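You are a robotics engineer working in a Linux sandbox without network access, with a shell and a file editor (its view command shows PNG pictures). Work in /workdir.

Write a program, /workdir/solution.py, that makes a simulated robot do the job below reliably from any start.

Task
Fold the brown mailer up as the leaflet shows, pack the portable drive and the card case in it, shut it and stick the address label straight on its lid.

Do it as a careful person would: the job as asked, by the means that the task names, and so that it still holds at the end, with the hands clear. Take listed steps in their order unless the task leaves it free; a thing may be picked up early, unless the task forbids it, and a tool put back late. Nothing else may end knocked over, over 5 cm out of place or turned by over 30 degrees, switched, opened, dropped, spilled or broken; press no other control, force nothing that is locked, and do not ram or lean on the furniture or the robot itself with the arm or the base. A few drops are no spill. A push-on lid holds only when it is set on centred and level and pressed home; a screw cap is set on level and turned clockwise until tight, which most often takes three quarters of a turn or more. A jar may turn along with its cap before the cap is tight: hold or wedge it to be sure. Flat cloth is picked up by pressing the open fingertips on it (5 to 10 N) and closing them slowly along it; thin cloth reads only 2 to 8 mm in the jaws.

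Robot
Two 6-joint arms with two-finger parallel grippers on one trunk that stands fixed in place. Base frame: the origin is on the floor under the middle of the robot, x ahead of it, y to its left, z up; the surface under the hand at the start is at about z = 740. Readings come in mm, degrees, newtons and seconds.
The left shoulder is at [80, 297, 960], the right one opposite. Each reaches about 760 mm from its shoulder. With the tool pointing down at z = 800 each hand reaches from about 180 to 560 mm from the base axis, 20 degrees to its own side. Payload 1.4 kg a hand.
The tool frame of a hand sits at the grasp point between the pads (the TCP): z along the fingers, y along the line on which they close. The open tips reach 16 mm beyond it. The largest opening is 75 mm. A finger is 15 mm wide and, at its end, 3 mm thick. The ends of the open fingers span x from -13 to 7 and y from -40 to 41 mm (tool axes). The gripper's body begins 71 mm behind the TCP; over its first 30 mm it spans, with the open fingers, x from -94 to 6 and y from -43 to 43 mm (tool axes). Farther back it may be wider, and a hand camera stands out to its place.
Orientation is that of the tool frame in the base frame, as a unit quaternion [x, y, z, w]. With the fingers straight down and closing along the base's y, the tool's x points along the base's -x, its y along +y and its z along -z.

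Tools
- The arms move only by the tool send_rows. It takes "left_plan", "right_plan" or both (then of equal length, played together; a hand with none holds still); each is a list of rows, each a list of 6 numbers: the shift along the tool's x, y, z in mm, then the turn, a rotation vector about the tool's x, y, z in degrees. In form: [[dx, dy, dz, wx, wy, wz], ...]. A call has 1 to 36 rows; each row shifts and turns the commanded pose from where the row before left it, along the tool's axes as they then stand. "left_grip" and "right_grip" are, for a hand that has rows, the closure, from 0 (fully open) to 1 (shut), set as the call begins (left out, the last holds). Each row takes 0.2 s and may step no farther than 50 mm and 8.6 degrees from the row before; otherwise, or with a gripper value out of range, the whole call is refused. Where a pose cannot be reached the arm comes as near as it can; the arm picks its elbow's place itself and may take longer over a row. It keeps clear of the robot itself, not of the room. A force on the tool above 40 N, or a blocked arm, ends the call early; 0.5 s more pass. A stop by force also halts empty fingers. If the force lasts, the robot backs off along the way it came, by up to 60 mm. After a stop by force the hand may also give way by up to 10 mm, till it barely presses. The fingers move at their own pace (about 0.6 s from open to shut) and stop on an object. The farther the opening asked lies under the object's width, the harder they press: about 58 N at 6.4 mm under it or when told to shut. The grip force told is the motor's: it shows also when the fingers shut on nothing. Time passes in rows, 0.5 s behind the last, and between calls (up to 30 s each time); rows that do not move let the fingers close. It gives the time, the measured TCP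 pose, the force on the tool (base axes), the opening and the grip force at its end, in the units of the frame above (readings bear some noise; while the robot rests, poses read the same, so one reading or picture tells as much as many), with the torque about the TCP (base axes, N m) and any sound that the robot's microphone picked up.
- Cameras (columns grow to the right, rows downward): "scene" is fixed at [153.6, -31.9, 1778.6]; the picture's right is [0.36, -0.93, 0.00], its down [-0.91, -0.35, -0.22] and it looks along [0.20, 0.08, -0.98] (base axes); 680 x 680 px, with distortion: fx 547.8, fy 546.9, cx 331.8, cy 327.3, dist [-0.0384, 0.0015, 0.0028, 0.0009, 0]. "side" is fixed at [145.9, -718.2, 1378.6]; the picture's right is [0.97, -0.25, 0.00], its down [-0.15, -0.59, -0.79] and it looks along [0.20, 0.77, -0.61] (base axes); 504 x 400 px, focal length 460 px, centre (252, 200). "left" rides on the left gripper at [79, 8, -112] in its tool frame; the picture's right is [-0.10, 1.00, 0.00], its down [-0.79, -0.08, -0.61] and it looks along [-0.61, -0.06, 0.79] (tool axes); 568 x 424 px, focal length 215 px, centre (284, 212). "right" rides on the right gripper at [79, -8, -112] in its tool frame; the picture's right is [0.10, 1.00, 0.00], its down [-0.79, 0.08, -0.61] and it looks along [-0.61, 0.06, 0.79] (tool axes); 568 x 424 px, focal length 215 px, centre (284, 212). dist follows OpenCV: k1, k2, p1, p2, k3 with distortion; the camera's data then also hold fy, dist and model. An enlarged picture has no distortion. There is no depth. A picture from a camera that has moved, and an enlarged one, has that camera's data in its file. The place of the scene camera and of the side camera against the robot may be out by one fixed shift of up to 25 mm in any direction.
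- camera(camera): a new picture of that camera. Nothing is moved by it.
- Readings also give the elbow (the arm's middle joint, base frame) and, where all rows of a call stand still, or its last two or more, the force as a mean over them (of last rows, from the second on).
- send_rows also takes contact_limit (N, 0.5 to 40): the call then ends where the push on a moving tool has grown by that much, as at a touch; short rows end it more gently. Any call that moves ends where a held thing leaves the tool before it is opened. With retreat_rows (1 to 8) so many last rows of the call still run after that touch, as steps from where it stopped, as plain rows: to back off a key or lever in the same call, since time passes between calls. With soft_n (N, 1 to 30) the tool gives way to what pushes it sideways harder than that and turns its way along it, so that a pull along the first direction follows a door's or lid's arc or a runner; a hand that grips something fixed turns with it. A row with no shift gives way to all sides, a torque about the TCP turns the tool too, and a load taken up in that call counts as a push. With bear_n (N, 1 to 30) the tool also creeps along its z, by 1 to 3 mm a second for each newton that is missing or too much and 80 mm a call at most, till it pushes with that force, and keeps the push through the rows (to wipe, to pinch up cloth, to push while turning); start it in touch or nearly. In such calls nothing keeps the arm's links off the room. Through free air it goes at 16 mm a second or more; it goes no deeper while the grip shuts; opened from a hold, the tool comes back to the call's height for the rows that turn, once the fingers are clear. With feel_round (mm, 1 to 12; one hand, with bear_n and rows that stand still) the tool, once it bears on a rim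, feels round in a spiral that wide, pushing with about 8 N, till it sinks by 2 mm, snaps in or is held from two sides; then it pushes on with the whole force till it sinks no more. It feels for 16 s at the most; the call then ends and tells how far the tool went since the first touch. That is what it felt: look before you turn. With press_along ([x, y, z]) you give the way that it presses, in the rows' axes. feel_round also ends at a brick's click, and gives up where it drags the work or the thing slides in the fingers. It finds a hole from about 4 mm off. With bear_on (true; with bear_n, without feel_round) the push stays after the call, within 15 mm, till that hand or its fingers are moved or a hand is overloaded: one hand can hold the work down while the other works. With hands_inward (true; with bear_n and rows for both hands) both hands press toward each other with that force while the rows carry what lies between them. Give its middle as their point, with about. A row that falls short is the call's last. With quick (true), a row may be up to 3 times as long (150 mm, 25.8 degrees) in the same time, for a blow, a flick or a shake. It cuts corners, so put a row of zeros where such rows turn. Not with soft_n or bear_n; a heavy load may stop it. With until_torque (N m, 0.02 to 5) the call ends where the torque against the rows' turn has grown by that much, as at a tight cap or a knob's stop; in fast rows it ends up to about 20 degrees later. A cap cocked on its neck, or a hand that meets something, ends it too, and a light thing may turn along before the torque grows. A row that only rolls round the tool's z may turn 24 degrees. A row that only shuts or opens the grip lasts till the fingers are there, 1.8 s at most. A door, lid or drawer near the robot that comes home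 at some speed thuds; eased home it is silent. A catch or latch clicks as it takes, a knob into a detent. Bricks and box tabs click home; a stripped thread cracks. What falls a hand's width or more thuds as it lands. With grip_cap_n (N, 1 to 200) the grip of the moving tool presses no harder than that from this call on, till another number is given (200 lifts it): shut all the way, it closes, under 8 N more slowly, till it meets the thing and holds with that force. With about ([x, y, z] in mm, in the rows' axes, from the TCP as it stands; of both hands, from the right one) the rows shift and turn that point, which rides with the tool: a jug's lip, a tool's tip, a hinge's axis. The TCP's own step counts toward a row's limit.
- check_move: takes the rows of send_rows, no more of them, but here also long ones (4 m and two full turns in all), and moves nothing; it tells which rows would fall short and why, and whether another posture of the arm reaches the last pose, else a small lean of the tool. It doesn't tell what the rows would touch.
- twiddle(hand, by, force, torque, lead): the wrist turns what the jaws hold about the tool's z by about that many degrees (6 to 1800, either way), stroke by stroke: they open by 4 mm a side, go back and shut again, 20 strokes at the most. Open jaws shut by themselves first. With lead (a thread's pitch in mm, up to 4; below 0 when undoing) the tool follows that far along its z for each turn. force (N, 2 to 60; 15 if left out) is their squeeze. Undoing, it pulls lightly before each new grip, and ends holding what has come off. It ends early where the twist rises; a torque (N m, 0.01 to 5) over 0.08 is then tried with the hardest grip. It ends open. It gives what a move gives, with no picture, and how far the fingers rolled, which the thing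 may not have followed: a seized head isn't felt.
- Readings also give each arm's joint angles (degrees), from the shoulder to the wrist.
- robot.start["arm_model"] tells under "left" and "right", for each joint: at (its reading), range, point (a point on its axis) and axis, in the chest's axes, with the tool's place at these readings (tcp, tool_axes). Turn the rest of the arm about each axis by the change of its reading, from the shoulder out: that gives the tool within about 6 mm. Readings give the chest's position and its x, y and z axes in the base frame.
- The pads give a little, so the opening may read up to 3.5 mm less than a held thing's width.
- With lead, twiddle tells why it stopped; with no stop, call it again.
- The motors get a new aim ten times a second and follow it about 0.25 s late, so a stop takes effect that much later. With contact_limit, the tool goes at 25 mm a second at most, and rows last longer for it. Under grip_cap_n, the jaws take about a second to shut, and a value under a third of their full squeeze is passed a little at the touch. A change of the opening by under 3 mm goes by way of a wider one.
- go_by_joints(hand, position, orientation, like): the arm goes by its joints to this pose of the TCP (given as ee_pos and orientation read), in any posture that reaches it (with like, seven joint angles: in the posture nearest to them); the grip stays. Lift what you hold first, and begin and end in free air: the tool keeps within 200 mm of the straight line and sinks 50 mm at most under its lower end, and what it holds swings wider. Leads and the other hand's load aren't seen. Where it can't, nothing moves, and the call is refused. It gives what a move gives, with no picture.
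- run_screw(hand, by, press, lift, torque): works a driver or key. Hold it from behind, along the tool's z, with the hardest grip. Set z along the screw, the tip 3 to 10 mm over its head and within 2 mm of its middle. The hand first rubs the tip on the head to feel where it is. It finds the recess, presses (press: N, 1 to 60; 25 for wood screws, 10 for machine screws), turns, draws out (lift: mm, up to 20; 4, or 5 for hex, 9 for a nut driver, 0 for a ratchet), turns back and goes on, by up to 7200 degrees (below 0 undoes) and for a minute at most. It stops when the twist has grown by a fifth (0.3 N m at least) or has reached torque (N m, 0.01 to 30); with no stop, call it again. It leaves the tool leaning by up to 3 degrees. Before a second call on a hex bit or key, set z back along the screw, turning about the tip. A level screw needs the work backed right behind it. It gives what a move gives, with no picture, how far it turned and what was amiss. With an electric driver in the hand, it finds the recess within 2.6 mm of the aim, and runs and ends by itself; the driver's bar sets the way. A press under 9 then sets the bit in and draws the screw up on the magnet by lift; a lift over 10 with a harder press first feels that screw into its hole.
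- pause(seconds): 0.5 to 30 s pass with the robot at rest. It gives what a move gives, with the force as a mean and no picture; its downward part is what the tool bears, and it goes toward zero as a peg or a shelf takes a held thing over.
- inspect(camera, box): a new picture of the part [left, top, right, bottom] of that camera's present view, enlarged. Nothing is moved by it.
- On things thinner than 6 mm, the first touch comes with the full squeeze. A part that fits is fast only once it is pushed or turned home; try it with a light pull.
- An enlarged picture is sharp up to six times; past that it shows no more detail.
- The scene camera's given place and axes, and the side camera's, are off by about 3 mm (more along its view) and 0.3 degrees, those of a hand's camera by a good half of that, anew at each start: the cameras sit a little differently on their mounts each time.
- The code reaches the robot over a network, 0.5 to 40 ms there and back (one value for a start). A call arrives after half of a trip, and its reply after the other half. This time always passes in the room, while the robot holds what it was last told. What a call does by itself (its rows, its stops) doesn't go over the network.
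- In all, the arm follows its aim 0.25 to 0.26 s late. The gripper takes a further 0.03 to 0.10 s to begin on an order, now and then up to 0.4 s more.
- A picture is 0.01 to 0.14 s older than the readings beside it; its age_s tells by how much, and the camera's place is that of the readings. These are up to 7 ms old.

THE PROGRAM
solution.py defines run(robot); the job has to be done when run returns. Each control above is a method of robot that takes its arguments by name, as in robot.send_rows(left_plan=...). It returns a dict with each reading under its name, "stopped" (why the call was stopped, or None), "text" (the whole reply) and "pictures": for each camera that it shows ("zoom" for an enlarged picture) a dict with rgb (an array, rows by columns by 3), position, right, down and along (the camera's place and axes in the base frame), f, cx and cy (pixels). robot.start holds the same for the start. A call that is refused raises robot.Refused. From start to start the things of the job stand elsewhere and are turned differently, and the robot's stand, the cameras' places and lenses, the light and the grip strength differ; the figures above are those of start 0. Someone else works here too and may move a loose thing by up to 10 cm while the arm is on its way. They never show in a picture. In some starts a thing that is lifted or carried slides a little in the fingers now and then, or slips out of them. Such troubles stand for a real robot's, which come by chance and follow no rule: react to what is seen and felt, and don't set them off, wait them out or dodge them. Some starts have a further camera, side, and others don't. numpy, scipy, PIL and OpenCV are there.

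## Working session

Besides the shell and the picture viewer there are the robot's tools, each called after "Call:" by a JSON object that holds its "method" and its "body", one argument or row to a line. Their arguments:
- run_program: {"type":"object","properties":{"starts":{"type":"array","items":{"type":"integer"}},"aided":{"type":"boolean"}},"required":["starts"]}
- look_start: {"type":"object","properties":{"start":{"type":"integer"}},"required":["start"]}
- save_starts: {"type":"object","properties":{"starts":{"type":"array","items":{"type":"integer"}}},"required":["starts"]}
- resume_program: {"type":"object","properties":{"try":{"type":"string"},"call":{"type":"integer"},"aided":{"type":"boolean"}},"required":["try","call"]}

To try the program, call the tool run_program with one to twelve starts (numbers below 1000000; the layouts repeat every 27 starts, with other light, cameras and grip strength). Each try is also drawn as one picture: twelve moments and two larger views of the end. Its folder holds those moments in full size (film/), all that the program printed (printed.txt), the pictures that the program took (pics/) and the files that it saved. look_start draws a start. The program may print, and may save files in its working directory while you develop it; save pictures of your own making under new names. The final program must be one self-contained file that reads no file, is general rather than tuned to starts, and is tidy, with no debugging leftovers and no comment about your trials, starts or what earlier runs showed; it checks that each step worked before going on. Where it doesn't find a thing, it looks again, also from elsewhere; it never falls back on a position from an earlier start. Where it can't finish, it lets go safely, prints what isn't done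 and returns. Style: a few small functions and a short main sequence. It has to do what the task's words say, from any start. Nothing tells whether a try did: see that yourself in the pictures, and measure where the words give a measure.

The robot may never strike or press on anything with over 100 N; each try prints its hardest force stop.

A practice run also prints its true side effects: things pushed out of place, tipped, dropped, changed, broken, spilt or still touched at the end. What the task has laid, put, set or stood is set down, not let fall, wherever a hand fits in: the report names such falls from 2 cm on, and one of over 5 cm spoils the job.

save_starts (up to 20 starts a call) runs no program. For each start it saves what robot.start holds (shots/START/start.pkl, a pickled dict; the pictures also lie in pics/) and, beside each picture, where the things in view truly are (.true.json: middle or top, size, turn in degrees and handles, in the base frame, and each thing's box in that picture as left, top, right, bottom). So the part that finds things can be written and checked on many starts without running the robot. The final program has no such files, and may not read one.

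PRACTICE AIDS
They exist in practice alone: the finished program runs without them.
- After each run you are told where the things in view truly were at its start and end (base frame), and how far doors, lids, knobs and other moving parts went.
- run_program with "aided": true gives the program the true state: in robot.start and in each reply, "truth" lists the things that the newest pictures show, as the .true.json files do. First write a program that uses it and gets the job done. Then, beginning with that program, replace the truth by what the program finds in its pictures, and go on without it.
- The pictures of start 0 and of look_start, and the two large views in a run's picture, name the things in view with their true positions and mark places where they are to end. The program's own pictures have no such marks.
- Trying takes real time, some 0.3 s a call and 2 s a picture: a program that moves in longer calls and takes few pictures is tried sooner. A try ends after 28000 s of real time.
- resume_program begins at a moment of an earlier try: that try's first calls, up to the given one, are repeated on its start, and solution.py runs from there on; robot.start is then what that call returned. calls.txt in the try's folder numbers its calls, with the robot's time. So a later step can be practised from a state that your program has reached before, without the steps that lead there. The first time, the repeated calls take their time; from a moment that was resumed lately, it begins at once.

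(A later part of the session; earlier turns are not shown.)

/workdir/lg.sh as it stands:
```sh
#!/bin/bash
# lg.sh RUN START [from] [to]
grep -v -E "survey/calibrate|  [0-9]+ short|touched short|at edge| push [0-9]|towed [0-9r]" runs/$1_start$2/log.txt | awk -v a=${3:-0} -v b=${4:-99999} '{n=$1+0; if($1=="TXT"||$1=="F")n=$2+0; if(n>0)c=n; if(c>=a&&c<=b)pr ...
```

```bash
cd /workdir; for s in 69 72 65 63 55; do echo "######## $s"; n=$(grep "^== 4" runs/088_start$s/log.txt | awk '{print $(NF-5)}'); ./lg.sh 088 $s $n 99999 | grep -v "hold_down q" | head -$([ $s = 65 ] && echo 50 || echo 30) | cut -c1-140; done
```

```text
######## 69
402 look turn_ears q0.96 box 404 73 -1 err -1 -1 -0 feR=83 
== 4 closing the side walls 402 t=659 real 708 cpu 30
434 look close_sides/close_side q0.95 box 404 73 -1 err -1 -1 -0 iR=31 
456   swept F[25, 0] w[0.0, 0.0]  box 404 72 -1 err -1 -2 -0 oR=3 
459   narrowed F[24, 0] w[0.0, 27.2]  box 404 72 -1 err -1 -2 -0  
463 (88, 58, 28, 7) r at 15 99 40 -1 -42 26 lag 1 1 -1 F -1 1 1 w 27.2
464 (90, 50, 20, 6) r at 17 98 36 -2 -43 19 lag 1 1 -1 F -0 1 1 w 27.2
465 (92, 41, 10, 4) r at 21 96 34 -1 -44 10 lag 1 1 -1 F 0 1 -1 w 27.2
466 (95, 32, 0, 2) r at 25 96 30 -1 -45 0 lag 2 1 -1 F -1 2 1 w 27.2
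477   held 42 F[0, 26] w[0.0, 12.5]  box 404 72 -1 err 8 -2 4 oR=0 feR=80 front=92 
490   held 42 F[0, 21] w[0.0, 3.4]  box 404 72 -1 err 8 -6 2 beR=87 back=89 
503   held 42 F[0, 22] w[0.0, 3.2]  box 404 72 -1 err 13 -8 3 oR=4 feR=71 back=92 front=87 lid=-2 
516   held 42 F[0, 18] w[0.0, 3.3]  box 404 72 -1 err 12 -9 3 feR=67 
529   held 42 F[0, 22] w[0.0, 3.5]  box 404 72 -1 err 11 -9 4 front=84 
>> Backing off, as an inner wall's tabs do not click home.
536 stuck  box 404 72 -1 err 11 -7 5 beR=83 back=82 
544 look close_sides q0.94 box 393 77 -6 err -0 -2 -0  
571 look turn_ear/bring q0.95 box 400 77 -2 err -1 -1 0  
583   over F[22, 2] w[0.0, 0.0]  box 400 77 -2 err -1 -1 0 feR=131 oR=-0 iR=37 
591 look close_side/turn_ears q0.95 box 400 77 -2 err -1 -1 -0 iR=30 oR=4 feR=83 
615   swept F[23, 0] w[0.0, 0.0]  box 400 77 -2 err -1 -1 -0 iR=64 tR=11 oR=44 
  TXT 617 close_side/roll_side stopped in row 5 (right hand): the held thing left the tool; the commanded pose is now the measured one
619   narrowed F[25, 9] w[0.0, 28.1]  box 400 77 -2 err -4 -2 -1 iR=-5 tR=-2 beR=91 front=81 oR=90 feR=91 
623 (88, 58, 28, 7) r at 44 74 84 4 -51 32 lag -27 26 -45 F -0 6 18 w 28.4
>> Backing off, as an inner wall jams on the ears.
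624 stuck  box 400 77 -2 err 2 -8 -2 iR=-18 tR=2 beR=124 oR=97 feR=138 
632 look close_sides q0.83 box 395 122 -7 err -0 -1 -0 iR=3(seen 102) tR=1(seen 85) oR=53 beR=82 
649 look close_side/bring q0.83 box 404 82 -4 err -0 -1 -0 iR=2(seen 102) tR=1(seen 85) oR=50 feR=82 
662   narrowed F[23, 5] w[0.0, 28.3]  box 404 82 -4 err -1 -1 -0 tR=18 iR=22 oR=104 beR=138 front=68 feR=142 back=66 
666 (88, 58, 28, 7) r at 33 84 65 0 -47 30 lag -16 17 -26 F -1 1 9 w 28.5
######## 72
521 look turn_ears q0.97 box 403 163 -1 err -0 -0 0 feR=82 
== 4 closing the side walls 521 t=769 real 818 cpu 34
554 look close_sides/close_side q0.96 box 404 163 -1 err -0 -0 0 iR=26 
579   swept F[25, 0] w[0.1, 0.0]  box 404 163 -1 err -1 -0 0 iR=51 tR=10 oR=53 
582   narrowed F[26, 9] w[0.1, 33.4]  box 404 163 -1 err -2 -1 -1 tR=-6 iR=-5 beR=96 oR=92 feR=97 
586 (88, 58, 28, 7) r at 33 76 73 0 -47 32 lag -15 25 -35 F -4 5 16 w 32.8
587 (90, 50, 20, 6) r at 36 70 72 1 -48 26 lag -16 30 -37 F -3 6 19 w 32.8
>> Backing off, as an inner wall jams on the ears.
588 stuck  box 404 163 -1 err -17 -16 5 tR=1 iR=-16 beR=114 oR=95 feR=124 back=76 front=79 
596 look close_sides q0.92 box 415 214 -16 err -0 -0 -0 iR=2(seen 13) tR=1(seen -8) front=74 oR=53 
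615 look close_side/bring q0.93 box 408 172 -12 err -1 -1 -0 iR=2(seen 12) tR=1(seen -8) oR=49 beR=80 feR=81 
640   swept F[26, 0] w[0.0, 0.0]  box 409 172 -12 err -0 0 -0 beR=86 oR=79 feR=85 
643   narrowed F[25, 5] w[0.0, 28.1]  box 409 172 -12 err -0 0 -0 tR=21 iR=53 beR=107 oR=96 feR=107 
647 (88, 58, 28, 7) r at 31 84 64 -0 -47 30 lag -10 18 -25 F -0 1 9 w 28.3
648 (90, 50, 20, 6) r at 35 79 64 1 -48 23 lag -14 22 -27 F -1 3 12 w 28.3
649 (92, 41, 10, 4) r at 40 73 62 3 -50 14 lag -15 24 -29 F -4 3 13 w 28.4
>> Backing off, as an inner wall jams on the ears.
650 stuck  box 409 172 -12 err -10 -9 1 tR=29 iR=72 
658 look close_sides q0.91 box 418 182 -13 err 0 0 0 iR=40(seen 21) tR=16(seen 37) oR=55 beR=80 feR=82 
672   narrowed F[22, 3] w[0.0, 28.3]  box 418 182 -13 err -1 0 0 tR=26 iR=80 beR=93 oR=90 feR=93 
676 (88, 58, 28, 7) r at 30 84 61 -1 -46 29 lag -9 18 -22 F -1 3 9 w 27.8
677 (90, 50, 20, 6) r at 33 81 60 1 -47 22 lag -11 20 -24 F -3 5 12 w 27.8
678 (92, 41, 10, 4) r at 38 76 60 2 -49 13 lag -13 22 -26 F -4 3 14 w 27.8
>> Backing off, as an inner wall jams on the ears.
679 stuck  box 418 182 -13 err -10 -9 0 iR=87 oR=93 beR=98 feR=98 
687 look close_sides q0.89 box 425 194 -14 err -0 -0 0 iR=49(seen 30) tR=16(seen 36) oR=55 beR=80 feR=82 
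705 look close_side/bring q0.91 box 408 172 -12 err -0 -0 0 iR=49(seen 29) tR=16(seen 36) oR=52 
719   narrowed F[21, 2] w[0.0, 28.2]  box 408 172 -12 err 0 -0 0 tR=21 iR=80 beR=89 oR=89 feR=89 
723 (88, 58, 28, 7) r at 29 86 60 -1 -46 29 lag -9 16 -21 F -1 0 7 w 28.3
724 (90, 50, 20, 6) r at 33 82 59 1 -47 22 lag -12 18 -23 F -2 2 10 w 28.3
######## 65
409 look turn_ears q0.97 box 406 -25 -1 err 0 -2 -0 feR=83 
== 4 closing the side walls 409 t=661 real 709 cpu 30
441 look close_sides/close_side q0.95 box 407 -25 -1 err -0 -1 -0 iR=26 
465   swept F[20, 0] w[0.1, 0.0]  box 407 -25 -1 err -0 -1 -0 iR=52 tR=10 oR=53 
468   narrowed F[19, 2] w[0.1, 28.2]  box 407 -25 -1 err -0 -2 -0 iR=90 oR=91 beR=92 feR=93 
472 (88, 58, 28, 7) r at 27 90 54 -0 -45 28 lag -11 7 -14 F 1 0 3 w 28.0
473 (90, 50, 20, 6) r at 27 89 47 -0 -45 21 lag -10 8 -11 F 3 -2 2 w 28.1
474 (92, 41, 10, 4) r at 32 87 43 -0 -47 11 lag -10 9 -10 F -3 -0 6 w 28.4
475 (95, 32, 0, 2) r at 38 86 40 1 -48 2 lag -11 10 -11 F -3 1 8 w 28.4
  TXT 478 close_side/latch_side stopped in row 7 (right hand): the held thing left the tool; the commanded pose is now the measured one
  TXT 481 close_side/latch_side stopped in row 3 (right hand): the held thing left the tool; the commanded pose is now the measured one
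  TXT 486 close_side/latch_side stopped in row 3 (right hand): the force on the tool passed its limit at 40 N (the readings are from after t
>> Backing off, as stopped in row 3 (right hand): the force on the tool passed its limit at 40 N (the readings are from after the stop); the
487 stuck  box 407 -25 -1 err -17 -7 1 TILT1 iR=109 tR=68 feR=90 
495 look close_sides q0.17 box 407 -25 -1 err 108 185 -41 TILT37 oR=89(seen 0) iR=107(seen 25) tR=52(seen 0) beR=89(seen 80) feR=89(seen 83)
499 look close_sides q0.06 box 407 -25 -1 err 134 115 -19 TILT44 oR=89(seen 0) iR=107(seen 25) tR=52(seen 0) beR=89(seen 80) feR=89(seen 83)
503 look close_sides q0.04 box 407 -25 -1 err 86 250 -61 TILT10 iR=107(seen 25) oR=89(seen 0) beR=89(seen 80) tR=51(seen 0) feR=89(seen 83) 
>> Backing off, as the mailer cannot be made out.
504 stuck  box 407 -25 -1 err 86 250 -61 TILT10  
529   swept F[21, 0] w[0.1, 0.0]  box 407 -25 -1 err 70 160 -47 TILT43 back=86 beR=81 wL=7 feR=75 oR=38 tR=32 
532   narrowed F[22, 1] w[0.1, 27.9]  box 407 -25 -1 err 42 145 -42 TILT13 back=75 wL=18 front=92 feR=88 
536 (88, 58, 28, 7) r at 18 93 45 -1 -43 27 lag -2 4 -5 F 0 4 8 w 27.9
537 (90, 50, 20, 6) r at 20 92 40 -1 -43 20 lag -3 5 -4 F 1 3 8 w 27.9
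538 (92, 41, 10, 4) r at 21 92 36 -3 -43 11 lag 1 4 -3 F 1 6 20 w 27.9
539 (95, 32, 0, 2) r at 23 96 28 -1 -45 0 lag 3 -0 1 F -1 1 1 w 27.9
550   held 42 F[0, 22] w[0.1, 12.4]  box 407 -25 -1 err 20 116 -37 back=71 oR=41 
563   held 42 F[0, 21] w[0.1, 0.0]  box 407 -25 -1 err 19 114 -36  
576   held 42 F[0, 22] w[0.1, 0.0]  box 407 -25 -1 err 20 113 -36  
589   held 42 F[0, 22] w[0.1, 0.0]  box 407 -25 -1 err 20 113 -36 front=89 feR=85 
602   held 42 F[0, 20] w[0.1, 0.3]  box 407 -25 -1 err 22 113 -36  
>> Backing off, as an inner wall's tabs do not click home.
609 stuck  box 407 -25 -1 err 22 113 -36 wL=3 
617 look close_sides q0.88 box 386 -139 35 err 1 -1 0 iR=72(seen 47) tR=32(seen 59) 
  TXT 618 drag/plant left hand out of reach, approached as far as the arm can: row 12 (row 12: the arm would meet the other arm; short by 4.
  TXT 619 drag/plant left hand out of reach, approached as far as the arm can: row 1 (row 1: the arm would meet the other arm; short by 8.0 
636 look close_side/bring q0.87 box 385 -121 29 err 0 -0 0 iR=72(seen 48) tR=32(seen 58) 
663 look close_side/bring q0.81 box 405 -37 27 err -0 -1 -0 iR=71(seen 48) tR=32(seen 57) beL=65(seen 80) 
678   narrowed F[15, 2] w[0.2, 28.4]  box 405 -38 27 err 0 -3 -1 tR=29 iR=76 oR=85 beR=125 feR=89 back=77 
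682 (88, 58, 28, 7) r at 31 84 62 -0 -46 30 lag -12 7 -18 F 0 1 9 w 28.3
683 (90, 50, 20, 6) r at 34 81 62 -1 -48 24 lag -15 11 -23 F -5 0 15 w 28.4
  TXT 684 close_side/roll_side stopped in row 2 (right hand): the held thing left the tool; the commanded pose is now the measured one
685 (92, 41, 10, 4) r at 39 94 43 1 -48 2 lag -18 -2 -10 F -1 1 2 w 27.6
686 (95, 32, 0, 2) r at 36 95 32 0 -47 -6 lag -10 -1 -4 F 1 0 1 w 27.6
695   held 32 F[0, 29] w[0.2, 12.6]  box 405 -38 27 err 19 -94 8 tR=36 oR=40 iR=72 beR=83 feR=80 
706   held 32 F[0, 27] w[0.2, 0.0]  box 405 -38 27 err 19 -94 8  
715   held 22 F[0, 25] w[0.2, 0.0]  box 405 -38 27 err 19 -94 8  
725   held 27 F[0, 29] w[0.2, 0.0]  box 405 -38 27 err 19 -94 8  
735   held 27 F[0, 29] w[0.2, 0.0]  box 405 -38 27 err 18 -95 8  
>> Backing off, as an inner wall's tabs do not click home.
742 stuck  box 405 -38 27 err 19 -99 9  
######## 63
432 look turn_ears q0.97 box 404 159 -1 err -0 -1 0 feR=83 
== 4 closing the side walls 432 t=684 real 730 cpu 31
465 look close_sides/close_side q0.98 box 404 159 -1 err -1 -1 -0 iR=27 
489   swept F[21, 0] w[0.1, 0.0]  box 405 160 -1 err -0 -0 -0 iR=54 tR=11 oR=49 
  TXT 491 close_side/roll_side stopped in row 2 (right hand): the held thing left the tool; the commanded pose is now the measured one
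493   narrowed F[24, 8] w[0.1, 31.1]  box 405 160 -1 err -1 -7 -3 iR=-0 tR=-0 beR=88 oR=86 feR=89 back=77 
497 (88, 58, 28, 7) r at 42 72 83 3 -50 32 lag -24 29 -46 F -3 8 21 w 31.1
>> Backing off, as an inner wall jams on the ears.
498 stuck  box 405 160 -1 err -1 -8 -3 iR=-10 beR=110 oR=94 feR=123 
506 look close_sides q0.90 box 405 210 -5 err 0 -0 -0 iR=6(seen 25) tR=1(seen -10) oR=51 
524 look close_side/bring q0.93 box 406 170 -3 err -0 -1 0 iR=6(seen 22) tR=1(seen -13) oR=48 feR=83 
549   swept F[25, 0] w[0.2, 0.0]  box 406 171 -3 err -0 -0 0 beR=85 oR=78 feR=86 
552   narrowed F[24, 4] w[0.2, 27.8]  box 406 171 -3 err -1 -0 0 tR=15 iR=64 beR=104 oR=94 feR=105 
556 (88, 58, 28, 7) r at 30 87 59 -0 -46 29 lag -12 14 -22 F -1 2 7 w 27.8
557 (90, 50, 20, 6) r at 32 84 57 -0 -47 22 lag -12 16 -22 F -3 3 9 w 27.9
558 (92, 41, 10, 4) r at 37 81 56 1 -48 12 lag -14 16 -23 F -5 4 12 w 28.0
559 (95, 32, 0, 2) r at 40 81 51 2 -49 2 lag -13 16 -23 F -6 2 15 w 28.0
>> Backing off, as an inner wall jams on the ears.
560 stuck  box 406 171 -3 err -6 -5 0 iR=114 beR=92 oR=91 feR=92 
  TXT 562 withdraw/withdraw stopped in row 6 (right hand): the held thing left the tool; the commanded pose is now the measured one
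  TXT 563 withdraw/withdraw stopped in row 3 (right hand): the held thing left the tool; the commanded pose is now the measured one
  TXT 564 withdraw/withdraw stopped in row 4 (right hand): the held thing left the tool; the commanded pose is now the measured one
  TXT 565 withdraw/withdraw stopped in row 3 (right hand): the held thing left the tool; the commanded pose is now the measured one
572 look close_sides q0.93 box 411 179 -7 err -0 -1 0 iR=68(seen 47) tR=5(seen 27) oR=53 beR=79(seen 95) feR=83 
587   narrowed F[21, 3] w[0.0, 28.5]  box 411 179 -7 err 0 -1 0 iR=99 oR=86 beR=113 feR=88 
591 (88, 58, 28, 7) r at 28 85 61 -0 -46 29 lag -9 17 -23 F -3 3 12 w 28.8
592 (90, 50, 20, 6) r at 32 79 60 1 -47 23 lag -11 21 -25 F -2 3 11 w 28.6
  TXT 593 close_side/roll_side stopped in row 2 (right hand): the held thing left the tool; the commanded pose is now the measured one
594 (92, 41, 10, 4) r at 40 75 53 4 -49 5 lag -16 23 -20 F -0 0 4 w 28.0
595 (95, 32, 0, 2) r at 41 74 47 4 -49 -5 lag -14 22 -18 F -4 -0 12 w 28.4
######## 55
424 look turn_ears q0.96 box 402 75 -1 err -1 0 0 feR=82 
== 4 closing the side walls 424 t=668 real 719 cpu 30
457 look close_sides/close_side q0.94 box 402 75 -1 err -1 0 0 iR=24 
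482   swept F[17, 0] w[0.0, 0.3]  box 402 75 -1 err -1 0 0 iR=46 tR=10 oR=57 
485   narrowed F[18, 2] w[0.0, 26.8]  box 402 75 -1 err -1 0 0 iR=98 oR=90 beR=90 feR=90 
489 (88, 58, 28, 7) r at 26 91 52 -1 -45 28 lag -9 9 -14 F 0 -1 2 w 28.2
490 (90, 50, 20, 6) r at 26 89 47 -1 -45 21 lag -8 10 -11 F 1 -0 3 w 28.2
491 (92, 41, 10, 4) r at 30 88 42 -0 -46 11 lag -7 9 -9 F -0 1 5 w 27.9
492 (95, 32, 0, 2) r at 35 87 39 0 -48 2 lag -8 9 -10 F -2 -0 8 w 28.0
  TXT 495 close_side/latch_side stopped in row 7 (right hand): the held thing left the tool; the commanded pose is now the measured one
  TXT 498 close_side/latch_side stopped in row 3 (right hand): the held thing left the tool; the commanded pose is now the measured one
503   held 32 F[0, 24] w[0.0, 12.6]  box 402 75 -1 err -13 -5 2 iR=107 tR=69 back=83 
513   held 27 F[0, 26] w[0.0, 9.3]  box 402 75 -1 err -5 -3 1 tR=74 
  TXT 514 close_side/latch_side heard: click, click
523 look close_sides q0.96 box 406 79 -1 err -1 0 1 tR=82(seen 67) feR=90(seen 86) iR=98(seen 102) 
540 look curl_side/bring q0.95 box 407 -17 -2 err -0 1 -0 tR=82(seen 67) feR=90(seen 85) iR=98(seen 102) 
573 look close_sides/close_side q0.95 box 407 -17 -2 err -1 1 0 iL=27 tR=82(seen 67) feR=90(seen 85) iR=98(seen 102) 
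597   swept F[0, 21] w[0.2, 0.0]  box 408 -17 -2 err -0 0 0 iL=52 tL=10 
600   narrowed F[12, 20] w[33.5, 0.0]  box 408 -17 -2 err -1 1 1 iL=-2 tL=-6 beL=91 oL=90 
604 (88, 58, 28, 7) l at 36 78 72 -0 -48 32 lag -20 19 -33 F -2 4 18 w 32.8
605 (90, 50, 20, 6) l at 41 73 72 1 -49 26 lag -23 25 -36 F -3 5 23 w 32.9
>> Backing off, as an inner wall jams on the ears.
606 stuck  box 408 -17 -2 err -21 18 -7 iL=-8 tL=-2 beL=96 feL=96 
614 look close_sides q0.94 box 428 -69 11 err -1 1 0 tR=81(seen 67) feR=90(seen 84) iL=9(seen 18) iR=98(seen 102) tL=-0(seen -5) 
632 look close_side/bring q0.93 box 407 -34 9 err -1 1 1 iL=9(seen 17) tL=-0(seen -6) tR=81(seen 66) feR=90(seen 84) oL=46 iR=98(seen 102) b
656   swept F[0, 23] w[0.0, 0.3]  box 408 -34 9 err -0 -0 -0 oL=78 
659   narrowed F[4, 23] w[27.9, 0.3]  box 408 -34 9 err -0 -0 -0 tL=18 iL=75 beL=90 oL=90 feL=90 
663 (88, 58, 28, 7) l at 29 90 55 0 -45 27 lag -12 10 -16 F 1 0 3 w 27.8
664 (90, 50, 20, 6) l at 28 90 48 -1 -45 20 lag -9 10 -12 F -1 1 3 w 27.8
665 (92, 41, 10, 4) l at 28 89 42 -0 -45 11 lag -5 8 -9 F -0 1 1 w 27.8
```

```bash
cd /workdir; for r in 084 088; do for d in runs/${r}_start*; do echo "## $d"; grep -E "swept|narrowed|\(88, 58|\(95, 32|close_sides/close_side" $d/log.txt | head -10 | sed -E 's/F\[[^]]*\] w\[[^]]*\] +box [-0-9 ]*err [-0-9 ]*//; s/look close_sides.close_side q[0-9.]* box/B/; s/err [-0-9 ]*//; s/ w [0-9.]*$//; s/\((88|95)[^)]*\) //; s/[a-zA-Z]+=[0-9-]+\(seen [0-9-]+\) ?//g; s/ (be|fe)[LR]=[0-9]+//g; s/^[0-9]+ +//' | paste -sd'|' | cut -c1-520; done; done
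```

```text
## runs/084_start1
B 405 75 -2 |B 405 75 -2 iR=14 |swept iR=28 tR=8 oR=67 |narrowed tR=46 iR=39 oR=91 |r at 28 87 58 -0 -46 28 lag -12 13 -19 F -2 1 8|r at 36 86 41 1 -48 2 lag -9 10 -12 F -2 1 7|B 409 -19 -4 iL=15 |swept iL=29 tL=9 oL=66 |narrowed tL=41 iL=42 oL=90 |l at 30 87 57 -0 -46 28 lag -14 10 -17 F 1 -0 6
## runs/084_start12
B 406 8 -1 iR=13 |swept iR=25 tR=8 oR=67 |narrowed tR=51 iR=34 oR=91 |r at 32 87 60 -0 -46 29 lag -15 11 -20 F -3 2 9|r at 31 92 34 0 -46 1 lag -5 5 -6 F -0 -0 0|B 409 -20 -0 iL=14 |swept iL=27 tL=8 oL=67 |narrowed tL=50 iL=38 oL=90 |l at 28 89 56 -0 -46 28 lag -12 9 -17 F 1 -1 4|l at 32 89 36 0 -47 2 lag -5 8 -8 F -1 -0 3
## runs/084_start16
B 404 182 -1 iR=14 |swept iR=27 tR=8 oR=66 |narrowed tR=49 iR=34 oR=91 |r at 31 87 60 -0 -47 29 lag -13 15 -23 F -0 2 8|r at 32 90 37 0 -47 1 lag -5 6 -8 F -2 1 3|B 407 61 -3 iL=15 |swept iL=29 tL=9 |narrowed tL=37 iL=46 oL=90 |l at 29 90 56 -0 -46 28 lag -12 4 -14 F 4 -1 3|l at 31 90 36 -0 -46 2 lag -5 6 -8 F -2 1 3
## runs/084_start17
B 405 15 -1 iR=11 |B 405 15 -1 iR=16 |swept iR=29 tR=8 oR=66 |narrowed tR=52 iR=40 oR=91 |r at 31 85 59 -0 -46 29 lag -14 13 -20 F -3 1 10|r at 40 83 43 1 -49 3 lag -14 13 -14 F -2 1 9|B 410 -18 -3 iL=13 |swept iL=26 tL=8 oL=67 |narrowed tL=39 iL=35 oL=90 |l at 29 89 57 -0 -46 28 lag -13 9 -17 F 0 0 4
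## runs/084_start2
B 405 179 -1 iR=17 |swept iR=31 tR=8 oR=64 |narrowed tR=41 iR=44 oR=91 |r at 29 87 59 -0 -46 29 lag -11 14 -21 F 0 1 6|r at 36 86 40 2 -48 2 lag -9 11 -12 F -2 1 5|B 410 59 -3 iL=13 |swept iL=24 tL=8 oL=68 |narrowed tL=46 iL=34 oL=90 |l at 29 89 56 -0 -46 28 lag -12 6 -14 F 1 -0 5|l at 33 88 37 -0 -47 2 lag -7 8 -9 F -2 -0 3
## runs/084_start20
B 404 67 -1 iR=14 |swept iR=27 tR=8 oR=66 |narrowed tR=46 iR=38 oR=91 |r at 29 87 58 -0 -46 28 lag -12 13 -20 F 0 -0 5|r at 35 86 39 1 -47 1 lag -9 10 -10 F -0 1 4|B 409 -14 -3 iL=14 |swept iL=27 tL=8 oL=66 |narrowed tL=47 iL=37 oL=90 |l at 30 89 56 -0 -46 28 lag -14 8 -16 F 1 0 5|l at 33 89 35 0 -47 2 lag -7 7 -7 F -2 1 3
## runs/084_start21
B 403 70 -1 iR=13 |swept iR=23 tR=7 oR=69 |narrowed tR=48 iR=34 oR=91 |r at 31 86 60 -0 -46 29 lag -14 14 -21 F -2 1 9|r at 38 84 43 1 -49 3 lag -11 13 -14 F 0 -1 4|B 409 -20 -3 |B 409 -20 -3 iL=14 |swept iL=26 tL=8 oL=66 |narrowed tL=44 iL=37 oL=90 |l at 30 89 57 0 -46 28 lag -14 9 -18 F 1 -1 4
## runs/084_start22
B 404 -26 -0 iR=15 |swept iR=29 tR=9 oR=65 |narrowed tR=36 iR=42 oR=91 back=77 |r at 31 87 59 -0 -46 28 lag -15 9 -18 F -0 -0 6|r at 40 85 43 1 -49 2 lag -14 11 -14 F -1 -1 8|B 398 -28 -0 iL=15 |swept iL=29 tL=9 oL=65 |narrowed tL=38 iL=42 oL=90 |l at 30 87 57 -0 -46 28 lag -14 11 -17 F 1 0 4|l at 33 87 36 0 -47 2 lag -6 9 -7 F -2 1 4
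## runs/084_start24
B 392 -29 -3 |B 392 -29 -2 |B 392 -29 -2 |B 393 -29 -2 
## runs/084_start3
B 403 32 -1 |B 403 32 -1 |B 404 32 -1 iR=14 |swept iR=27 tR=8 oR=67 |narrowed tR=53 iR=38 oR=91 |r at 29 86 60 -0 -46 29 lag -12 13 -20 F -2 1 7|swept |narrowed iR=57 tR=56 oR=55 |r at 46 84 77 -0 -51 29 lag -29 14 -37 F -1 2 12|r at 63 76 69 3 -56 3 lag -36 20 -40 F 0 0 16
## runs/084_start4
B 404 105 -1 iR=3 |B 404 105 -1 |swept iR=31 tR=15 oR=61 |narrowed tR=42 iR=46 oR=91 |r at 29 87 60 -0 -46 28 lag -12 13 -22 F -0 1 6|r at 36 87 42 1 -48 2 lag -9 10 -13 F -0 0 5|B 408 -19 -4 iL=13 |swept iL=26 tL=8 oL=66 |narrowed tL=44 iL=36 oL=90 |l at 30 87 58 -0 -46 28 lag -14 10 -18 F 2 -0 2
## runs/084_start8
B 404 25 -2 iR=13 |swept iR=24 tR=8 oR=67 |narrowed tR=55 iR=34 oR=91 |r at 31 86 60 0 -46 29 lag -14 12 -21 F -2 2 7|r at 35 86 37 1 -47 3 lag -9 10 -8 F -0 0 3|B 408 -20 -3 iL=15 |swept iL=28 tL=8 oL=66 |narrowed tL=41 iL=41 oL=90 |l at 30 88 59 -0 -46 28 lag -14 10 -19 F 0 -0 5|l at 26 92 28 0 -45 1 lag -0 4 0 F -0 0 3
## runs/088_start55
B 402 75 -1 iR=24 |swept iR=46 tR=10 oR=57 |narrowed iR=98 oR=90 |r at 26 91 52 -1 -45 28 lag -9 9 -14 F 0 -1 2|r at 35 87 39 0 -48 2 lag -8 9 -10 F -2 -0 8|B 407 -17 -2 iL=27 |swept iL=52 tL=10 |narrowed iL=-2 tL=-6 oL=90 |l at 36 78 72 -0 -48 32 lag -20 19 -33 F -2 4 18|swept oL=78 
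## runs/088_start56
B 403 180 -1 iR=33 |swept |narrowed |r at 17 101 39 -2 -43 25 lag 1 1 -2 F -1 1 0|r at 26 97 30 -1 -45 0 lag 1 -1 -2 F -1 3 1|swept |narrowed |r at 20 101 39 -2 -43 25 lag -1 0 -2 F -1 1 1|r at 27 97 29 -1 -45 -0 lag 0 -0 -0 F -2 3 0|swept iR=32 
## runs/088_start59
B 403 13 -1 iR=25 |swept iR=50 tR=11 oR=54 |narrowed tR=15 iR=84 oR=91 |r at 27 89 53 -0 -45 28 lag -11 9 -13 F 0 -0 4|r at 34 87 39 0 -47 2 lag -7 10 -10 F -0 -0 5|B 409 -19 0 iL=16 |swept iL=30 tL=8 oL=66 |narrowed tL=47 iL=44 oL=90 |l at 28 88 57 -0 -46 28 lag -12 10 -18 F 1 0 5|l at 31 89 37 0 -47 2 lag -5 8 -8 F -1 1 3
## runs/088_start63
B 404 159 -1 iR=27 |swept iR=54 tR=11 oR=49 |narrowed iR=-0 tR=-0 oR=86 back=77 |r at 42 72 83 3 -50 32 lag -24 29 -46 F -3 8 21|swept oR=78 |narrowed tR=15 iR=64 oR=94 |r at 30 87 59 -0 -46 29 lag -12 14 -22 F -1 2 7|r at 40 81 51 2 -49 2 lag -13 16 -23 F -6 2 15|narrowed iR=99 oR=86 |r at 28 85 61 -0 -46 29 lag -9 17 -23 F -3 3 12
## runs/088_start64
B 405 46 -1 iR=26 |swept iR=50 tR=10 oR=54 |narrowed tR=13 iR=79 oR=90 |r at 27 91 55 -0 -45 27 lag -11 8 -16 F 1 -1 4|r at 34 87 40 1 -47 2 lag -8 9 -11 F -3 1 7|B 408 -19 -3 iL=27 |swept iL=53 tL=10 |narrowed iL=110 oL=39 |l at 46 92 70 -0 -51 27 lag -30 5 -31 F -1 4 10|swept 
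## runs/088_start65
B 407 -25 -1 iR=26 |swept iR=52 tR=10 oR=53 |narrowed iR=90 oR=91 |r at 27 90 54 -0 -45 28 lag -11 7 -14 F 1 0 3|r at 38 86 40 1 -48 2 lag -11 10 -11 F -3 1 8|swept TILT43 back=86 wL=7 oR=38 tR=32 |narrowed TILT13 back=75 wL=18 front=92 |r at 18 93 45 -1 -43 27 lag -2 4 -5 F 0 4 8|r at 23 96 28 -1 -45 0 lag 3 -0 1 F -1 1 1|narrowed tR=29 iR=76 oR=85 back=77 
## runs/088_start67
B 405 2 -1 iR=15 |swept iR=27 tR=8 oR=66 back=80 |narrowed tR=48 iR=35 oR=91 |r at 29 87 58 0 -46 28 lag -13 11 -18 F -0 1 6|r at 32 88 35 0 -47 2 lag -6 9 -6 F 0 1 3|B 409 -19 -1 iL=16 |swept iL=29 tL=8 oL=66 |narrowed tL=48 iL=44 oL=90 |l at 30 88 57 -0 -46 28 lag -14 9 -17 F 1 -0 4|l at 32 89 35 0 -46 2 lag -5 7 -6 F -1 -1 3
## runs/088_start69
B 404 73 -1 iR=31 |swept oR=3 |narrowed |r at 15 99 40 -1 -42 26 lag 1 1 -1 F -1 1 1|r at 25 96 30 -1 -45 0 lag 2 1 -1 F -1 2 1|swept iR=64 tR=11 oR=44 |narrowed iR=-5 tR=-2 front=81 oR=90 |r at 44 74 84 4 -51 32 lag -27 26 -45 F -0 6 18|narrowed tR=18 iR=22 oR=104 front=68 back=66 |r at 33 84 65 0 -47 30 lag -16 17 -26 F -1 1 9
## runs/088_start72
B 404 163 -1 iR=26 |swept iR=51 tR=10 oR=53 |narrowed tR=-6 iR=-5 oR=92 |r at 33 76 73 0 -47 32 lag -15 25 -35 F -4 5 16|swept oR=79 |narrowed tR=21 iR=53 oR=96 |r at 31 84 64 -0 -47 30 lag -10 18 -25 F -0 1 9|narrowed tR=26 iR=80 oR=90 |r at 30 84 61 -1 -46 29 lag -9 18 -22 F -1 3 9|narrowed tR=21 iR=80 oR=89 
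## runs/088_start77
B 404 30 -1 iR=16 |swept iR=28 tR=8 oR=65 |narrowed tR=41 iR=39 oR=92 |r at 32 86 59 -0 -46 29 lag -16 13 -20 F -1 1 6|r at 40 85 43 1 -49 2 lag -14 12 -14 F -2 1 6|B 410 -14 -1 iL=14 |swept iL=28 tL=9 oL=65 |narrowed tL=43 iL=38 oL=90 |l at 29 88 57 0 -46 28 lag -13 10 -17 F 2 -1 3|l at 33 87 36 0 -47 2 lag -6 9 -8 F -1 1 3
## runs/088_start78
B 390 -26 -1 iR=15 |swept iR=26 tR=8 oR=68 |narrowed tR=54 iR=38 oR=91 |r at 30 86 59 -0 -46 29 lag -14 11 -19 F -0 1 8|r at 30 91 35 0 -46 1 lag -4 6 -6 F -1 1 2|B 389 -25 0 iL=24 |swept iL=49 tL=12 |narrowed iL=98 oL=90 |l at 26 88 53 -0 -45 28 lag -10 10 -13 F -1 -0 3|l at 30 91 35 -0 -46 2 lag -4 6 -6 F -2 1 4
## runs/088_start80
B 405 34 -2 iR=21 |swept iR=42 tR=15 oR=56 |narrowed tR=20 iR=76 oR=90 back=77 |r at 27 89 54 -0 -45 28 lag -11 10 -15 F -0 1 4|r at 38 84 42 1 -48 2 lag -11 12 -14 F -3 1 11|B 409 -16 -3 iL=18 |swept iL=35 tL=9 |narrowed tL=16 iL=80 oL=90 |l at 26 90 52 -0 -45 28 lag -10 7 -12 F -0 0 3|l at 29 91 34 -0 -46 1 lag -3 5 -5 F -1 -1 0
```

```bash
cd /workdir; for s in 59 56 67 80; do echo "## $s"; n=$(grep "^== 4" runs/088_start$s/log.txt | awk '{print $(NF-5)}'); awk -v a=$n '$1+0>=a' runs/088_start$s/log.txt | grep -E "  [0-9]+ short|touched short|at edge|close_sides/close_side" | head -24 | sed -E 's/ other.*//; s/^[0-9]+ +//' | paste -sd'|' | cut -c1-1000; done; grep -n "def scoop" -A22 dev_ctx14/f_fold.py; grep -n "scoop(" dev_ctx14/f_fold.py
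```

```text
## 59
touched short 0.1 -7.3 0.0 F -3 -0 9|at edge short 1.5 -1.0 0.7 F -0 13 14|0 short 0.3 0.2 0.5 F -2 11 16|2 short 0.6 5.0 1.1 F 0 9 7|4 short 0.5 5.2 3.0 F 1 9 2|7 short 0.2 5.5 4.2 F 0 10 -2|12 short 0.1 4.8 4.9 F 0 11 -1|20 short 0.5 4.0 5.3 F -1 11 1|30 short 0.8 2.9 4.3 F -1 13 2|40 short 0.7 2.5 3.5 F -1 12 5|50 short 0.7 29.8 -1.4 F 0 3 0|look close_sides/close_side q0.95 box 403 13 -1 err -0 -2 0 iR=25 |touched short 1.9 -4.6 0.0 F -2 1 8|at edge short 2.8 4.6 0.1 F -2 12 12|0 short 1.4 4.8 -0.1 F -1 12 12|2 short 1.5 4.5 1.6 F -0 10 7|4 short 0.9 4.6 2.9 F 0 9 -1|7 short 1.1 4.7 2.7 F 1 10 -1|12 short 1.0 4.4 3.9 F 0 13 -1|20 short 1.3 3.3 3.0 F -0 11 0|30 short 1.4 2.7 3.3 F -1 13 3|40 short 1.6 2.5 2.1 F 0 12 6|50 short 1.9 3.0 1.1 F -3 12 8|look close_sides/close_side q0.94 box 409 -19 0 err -1 -1 0 iL=16 tR=84(seen 69) feR=90(seen 86) iR=95(seen 105) 
## 56
touched short 0.9 -7.0 0.0 F -3 2 9|at edge short 2.5 -0.1 0.2 F 1 11 16|0 short 1.5 5.1 -0.6 F -2 11 9|2 short 1.3 5.1 1.0 F -0 9 6|4 short 1.3 5.1 2.3 F 1 7 3|7 short 1.2 5.6 4.1 F 0 11 -1|12 short 1.1 4.8 4.5 F 0 11 -2|20 short 1.4 4.0 3.0 F 0 10 -0|30 short 1.6 2.4 3.9 F 1 11 2|40 short 1.8 1.8 3.2 F -1 12 4|50 short 0.6 32.7 -5.4 F -1 4 1|look close_sides/close_side q0.97 box 403 180 -1 err 1 1 0 iR=33 
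## 67
touched short -0.6 -6.5 0.0 F -4 -0 10|at edge short 0.7 1.0 0.3 F -2 12 14|0 short -0.5 5.1 -0.9 F -3 9 10|2 short -0.5 5.2 1.0 F 0 9 8|4 short -0.7 5.8 2.5 F 0 9 3|7 short -0.8 5.8 3.0 F 2 11 -0|12 short -0.7 5.2 3.2 F -1 11 0|20 short -0.6 4.4 2.7 F -0 11 2|30 short -0.5 3.1 3.6 F -1 10 2|40 short -0.1 2.4 3.2 F -1 12 4|50 short -0.0 2.5 2.1 F -1 12 8|look close_sides/close_side q0.94 box 405 2 -1 err -0 -2 -0 iR=15 |touched short -0.6 -5.4 0.0 F -1 0 6|at edge short -0.0 4.0 0.8 F -1 12 15|0 short -1.2 3.9 -0.2 F -2 13 9|2 short -1.1 3.9 1.7 F 1 11 8|4 short -1.5 3.7 2.9 F 2 11 -1|7 short -1.8 3.7 2.4 F 1 11 0|12 short -1.7 3.2 3.0 F -1 13 -1|20 short -1.4 3.1 2.1 F -1 13 2|30 short -1.6 2.1 2.7 F -1 12 3|40 short -1.6 1.3 2.6 F 1 11 5|50 short -1.2 1.7 1.7 F -2 12 9|look close_sides/close_side q0.91 box 409 -19 -1 err -1 -2 -0 iL=16 tR=89(seen 68) feR=90(seen 85) iR=91(seen 102) 
## 80
touched short 0.1 -6.1 0.0 F -2 0 8|at edge short 0.6 3.7 -0.2 F -2 11 17|0 short -0.7 5.4 -0.9 F -1 9 12|2 short -0.7 5.8 0.7 F -0 10 6|4 short -0.9 5.8 2.7 F -0 10 4|7 short -0.9 6.1 3.2 F 2 11 0|12 short -0.8 5.3 3.7 F 1 10 0|20 short -1.1 4.7 2.9 F 1 10 1|30 short -1.0 3.7 2.9 F 0 10 2|40 short -1.1 3.3 2.8 F -1 12 5|50 short -0.8 33.2 -3.6 F -1 3 1|look close_sides/close_side q0.96 box 405 34 -2 err -1 -0 0 iR=21 tR=5(seen -0) |touched short 1.5 -4.8 0.0 F 0 -0 6|at edge short 1.8 4.5 0.1 F 0 13 10|0 short 0.9 4.2 -0.2 F -1 11 11|2 short 0.8 4.2 1.5 F -0 10 4|4 short 0.7 4.0 3.2 F 0 10 -0|7 short 0.3 4.0 2.3 F -1 11 -1|12 short 0.2 3.5 2.0 F 3 12 -0|20 short 0.4 3.1 1.6 F -1 11 1|30 short 0.4 2.7 1.8 F -0 11 3|40 short 0.5 2.1 1.3 F 1 10 3|50 short 0.9 4.9 -0.7 F -3 11 11|look close_sides/close_side q0.96 box 409 -16 -3 err -1 -0 -1 iL=18 tR=87(seen 69) iR=93(seen 102) 
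15:def scoop(rig, s, x, crease, edge, lean_x, push):
16-    """Bends a flat flap up: one pad slides along the table to its edge, pushes on it and takes it along.
17-    Tells whether the pad kept its hold."""
18-    length = edge - crease
19-
20-    def pad(angle, out=0.0, up=0.0):
21-        place = (x, crease + length * cosd(angle) + out, length * sind(angle) + up)
22-        return rig.at(s, *place, 0, lean_x, 14) @ pose((0, -15 * s, 0))
23-
24-    def holds(T):
25-        return np.linalg.norm(rig.short(s, T)[:2]) < 20
26-
27-    rig.move({s: [pad(0, 6, 20)]})
28-    level = (rig.touch(s, pad(0, 6, 2)) - pad(0, 6))[2, 3]; say(rig, s, 'touched', pad(0, 0, level))
29-    counter = {-s: [rig.bearing(-s, PRESS, (0, -push / 2))]}
30-    rig.move({s: [rig.pushing(s, pad(0, 0, level), (0, -push, -6))], **counter}, step=8); say(rig, s, 'at edge', pad(0, 0, level))
31-    for angle, step in ((0, 1.5), (2, 1.5), (4, 1.5), (7, 2), (12, 3), (20, 3.5), (30, 3.5), (40, 3.5), (50, 3.5)):
32-        T = pad(angle, 0, level)
33-        rig.move({s: [rig.pushing(s, T, (0, -push, 2 * (angle > 5) - angle / 12))]}, step=step); say(rig, s, str(angle), T)
34-        if not holds(T):
35-            break
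36-    rig.move({s: [pad(max(angle, 20)), pad(40, 20), pad(40, 30, 20)], -s: [rig.bearing(-s, PRESS)]}, step=15)
37-    return angle > 30
--
40:def scoop_up(rig, s, *flap):
41-    x, _, edge, lean_x, _ = flap
42-    go(rig, s, (x, edge, 100, 0, lean_x, 14), grip=0.6)
43-    for _ in range(3):
44-        if scoop(rig, s, *flap):
45-            break
46-    go(rig, s, (x, edge, 100, 0, lean_x, 14))
47-
48-
49-def lift_wing(rig):
50-    """Bends the lid's left wing up, which is the handle for raising the front and the back wall."""
51-    bring(rig, "flat")
52-    hold_down(rig, -1, 180, 20, -40, -28, 20)
53-    scoop_up(rig, 1, 195, WING, 141, -25, 14)
54-    let_up(rig, -1)
55-
56-
57-def tipped_panels(tipped, back, wing):
58-    """The panels' poses while the blank is tipped up round the front wall's crease."""
59-    poses = folded({"back": back, ("wing", 1): wing})
60-    return {name: about(vec(-DEPTH, 0, HALF), -Y * tipped) @ T for name, T in poses.items()}
61-
62-
15:def scoop(rig, s, x, crease, edge, lean_x, push):
44:        if scoop(rig, s, *flap):
```

```bash
cd /workdir; n=$(grep "^== 5" runs/088_start55/log.txt | awk '{print $(NF-5)}'); ./lg.sh 088 55 0 75 | tail -12;  awk -v a=$n '{n=$1+0; if($1=="TXT"||$1=="F")n=$2+0; if(n>0)c=n; if(c>=a)print}' runs/088_start55/log.txt | cut -c1-230 | head -60
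```

```text
38 card case scene 0.92 [554.7 288.  -29. ] true ([556.0, 289.0, 748.0], 151.0)
40 label scene 0.80 [ 479.3 -383.3   18. ] true ([480.0, -385.0, 815.0], -72.0)
== 1 making room 40 t=45 real 56 cpu 6
40 drive goal 20.47 [570. 368.   0.] true ([437.0, 258.0, 749.0], 163.0)
42 drive 1 0.96 [435.9 262.  -17. ] true ([437.0, 258.0, 749.0], 163.0)
44 drive 1 0.95 [435.2 261.4 -16. ] true ([437.0, 258.0, 749.0], 163.0)
47 gripped l at -58 281 5 14 -27 -7 lag 1 -0 1 F -0 0 -0 w 53.6
56 set l at 4 440 1 30 -24 -14 lag 1 1 -2 F -0 -1 1 w 59.7
59 drive 1 0.95 [570.6 370.   -2. ] true ([572.0, 366.0, 749.0], 179.0)
61 drive 1 0.95 [569.2 370.6  -1. ] true ([572.0, 366.0, 749.0], 179.0)
65 look clear_bench q0.98 box 343 -10 -30 err -1 1 -0  
== 2 raising the front and back walls 65 t=68 real 82 cpu 8
697 look close_sides q0.94 box 406 -34 7 err -1 2 0 tL=88(seen 70) tR=81(seen 67) feR=90(seen 83) iR=98(seen 102) iL=92(seen 100) 
== 5 packing 697 t=1011 real 1088 cpu 47
716 look pack/bring q0.94 box 368 -30 6 err -1 2 -0 tR=81(seen 67) tL=88(seen 71) feR=90(seen 83) iR=98(seen 102) iL=92(seen 100) 
719 drive 1 0.95 [570.5 367.3  -1. ] true ([572.0, 366.0, 749.0], 179.0)
721 drive 1 0.95 [569.1 366.7  -1. ] true ([572.0, 366.0, 749.0], 179.0)
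724 gripped l at 240 375 8 -7 -28 3 lag -1 0 -2 F 0 0 2 w 53.2
  TXT 725 put_in/carry left hand out of reach, approached as far as the arm can: row 18 (row 18: the arm would meet the robot's body; short by 15.0 mm and 0.0 degrees)
738 set l at -25 237 6 -0 -28 0 lag -2 0 -3 F 0 0 0 w 60.4
>> Backing off, as a hand fell short of its aim.
740 stuck  box 368 -30 6 err -1 2 -0  
  TXT 741 withdraw/withdraw left hand out of reach, approached as far as the arm can: row 1 (row 1: the arm would meet the robot's body; short by 11.0 mm and 0.0 degrees)
747 drive in box -0.42 [339.3 -57.9 -10.4] true ([324.0, 202.0, 749.0], -175.0)
749 drive in box -0.35 [348.6 -74.8   8.6] true ([324.0, 202.0, 749.0], -175.0)
753 look pack/inside_box q0.94 box 368 -30 6 err -1 2 -0 tR=81(seen 68) feR=90(seen 83) iR=98(seen 102) tL=88(seen 71) iL=92(seen 100) 
755 drive scene 0.94 [322.6 202.    5. ] true ([324.0, 202.0, 749.0], -175.0)
758 drive 1 0.95 [323.9 204.    5. ] true ([324.0, 202.0, 749.0], -175.0)
760 drive 1 0.95 [323.8 205.4   5. ] true ([324.0, 202.0, 749.0], -175.0)
763 gripped l at -18 236 9 -1 -29 -13 lag -2 2 -0 F -3 -3 11 w 55.2
  TXT 764 put_in/carry left hand out of reach, approached as far as the arm can: row 4 (row 4: the arm would meet the robot's body; short by 6.0 mm and 4.0 degrees)
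  TXT 766 carry/set_down left hand out of reach, approached as far as the arm can: row 1 (row 1: the arm would meet the robot's body; short by 3.0 mm and 0.0 degrees)
778 set l at -27 240 14 -0 -28 -9 lag 31 -268 -17 F -1 1 0 w 60.4
  TXT 779 carry/set_down left hand out of reach, approached as far as the arm can: row 1 (row 1: the arm would meet the robot's body; short by 8.0 mm and 0.0 degrees)
  TXT 780 pack/inside_box left hand out of reach, approached as far as the arm can: row 1 (row 1: the arm would meet the robot's body; short by 29.0 mm and 3.0 degrees)
>> Backing off, as a hand fell short of its aim.
781 stuck  box 368 -30 6 err -1 2 -0  
  TXT 782 withdraw/withdraw left hand out of reach, approached as far as the arm can: row 1 (row 1: the arm would meet the robot's body; short by 12.0 mm and 0.0 degrees)
788 drive 1 0.00 [238.8 -49.1  71.6] true ([314.0, 204.0, 749.0], -174.0)
790 drive scene 0.94 [313.3 204.    6. ] true ([314.0, 204.0, 749.0], -174.0)
>> Backing off, as the drive lies out of reach.
791 stuck  box 368 -30 6 err -1 2 -0  
797 drive in box -0.42 [344.9 -56.2   5.6] true ([314.0, 204.0, 749.0], -174.0)
799 drive in box -0.35 [345.7 -32.3  57.6] true ([314.0, 204.0, 749.0], -174.0)
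803 look pack/inside_box q0.92 box 368 -31 6 err -1 1 -0 tR=81(seen 68) feR=90(seen 83) iR=98(seen 102) tL=88(seen 71) feL=90(seen 86) iL=92(seen 100) 
805 drive scene 0.94 [313.3 204.    6. ] true ([314.0, 204.0, 749.0], -174.0)
806 drive goal 20.47 [570. 368.   0.] true ([314.0, 204.0, 749.0], -174.0)
808 drive 1 0.96 [313.3 206.    5. ] true ([314.0, 204.0, 749.0], -174.0)
810 drive 1 0.96 [313.3 206.7   5. ] true ([314.0, 204.0, 749.0], -174.0)
813 gripped l at -31 242 6 -1 -15 0 lag 0 -1 -0 F -1 1 0 w 53.5
822 set l at 241 376 0 -6 -15 2 lag -1 1 0 F -2 0 1 w 59.6
825 drive 1 0.95 [571.3 368.   -1. ] true ([572.0, 365.0, 749.0], -179.0)
827 drive 1 0.95 [569.2 368.7   1. ] true ([572.0, 365.0, 749.0], -179.0)
829 drive 1 0.95 [571.2 367.4   0. ] true ([572.0, 365.0, 749.0], -179.0)
831 drive 1 0.95 [569.8 366.1   0. ] true ([572.0, 365.0, 749.0], -179.0)
835 gripped l at 240 375 6 -6 -28 3 lag -1 -0 -1 F -1 -1 1 w 53.5
  TXT 836 put_in/carry left hand out of reach, approached as far as the arm can: row 18 (row 18: the arm would meet the robot's body; short by 20.0 mm and 0.0 degrees)
849 set l at -22 241 5 -1 -28 0 lag -4 -1 -1 F -0 -0 1 w 59.5
>> Backing off, as a hand fell short of its aim.
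851 stuck  box 368 -31 6 err -1 1 -0  
858 drive in box -0.42 [341.2  -7.5  25.6] true ([326.0, 205.0, 749.0], -175.0)
860 drive in box -0.33 [333.1 -45.9   0.6] true ([326.0, 205.0, 749.0], -175.0)
864 look pack/inside_box q0.93 box 368 -30 6 err -1 2 -0 tR=81(seen 68) feR=90(seen 83) iR=98(seen 102) tL=88(seen 71) feL=90(seen 86) iL=92(seen 100) 
866 drive scene 0.94 [325.3 205.3   5. ] true ([326.0, 205.0, 749.0], -175.0)
869 drive 1 0.95 [326.6 208.    5. ] true ([326.0, 205.0, 749.0], -175.0)
871 drive 1 0.95 [325.8 208.    6. ] true ([326.0, 205.0, 749.0], -175.0)
874 gripped l at -17 239 9 0 -28 -14 lag -2 2 -1 F -2 0 8 w 55.5
  TXT 875 put_in/carry left hand out of reach, approached as far as the arm can: row 4 (row 4: the arm would meet the robot's body; short by 6.0 mm and 4.0 degrees)
889 set l at -26 241 10 0 -28 -9 lag 30 -269 -11 F 0 -1 -1 w 60.7
  TXT 890 carry/set_down left hand out of reach, approached as far as the arm can: row 1 (row 1: the arm would meet the robot's body; short by 8.0 mm and 0.0 degrees)
  TXT 891 pack/inside_box left hand out of reach, approached as far as the arm can: row 1 (row 1: the arm would meet the robot's body; short by 31.0 mm and 3.0 degrees)
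>> Backing off, as a hand fell short of its aim.
```

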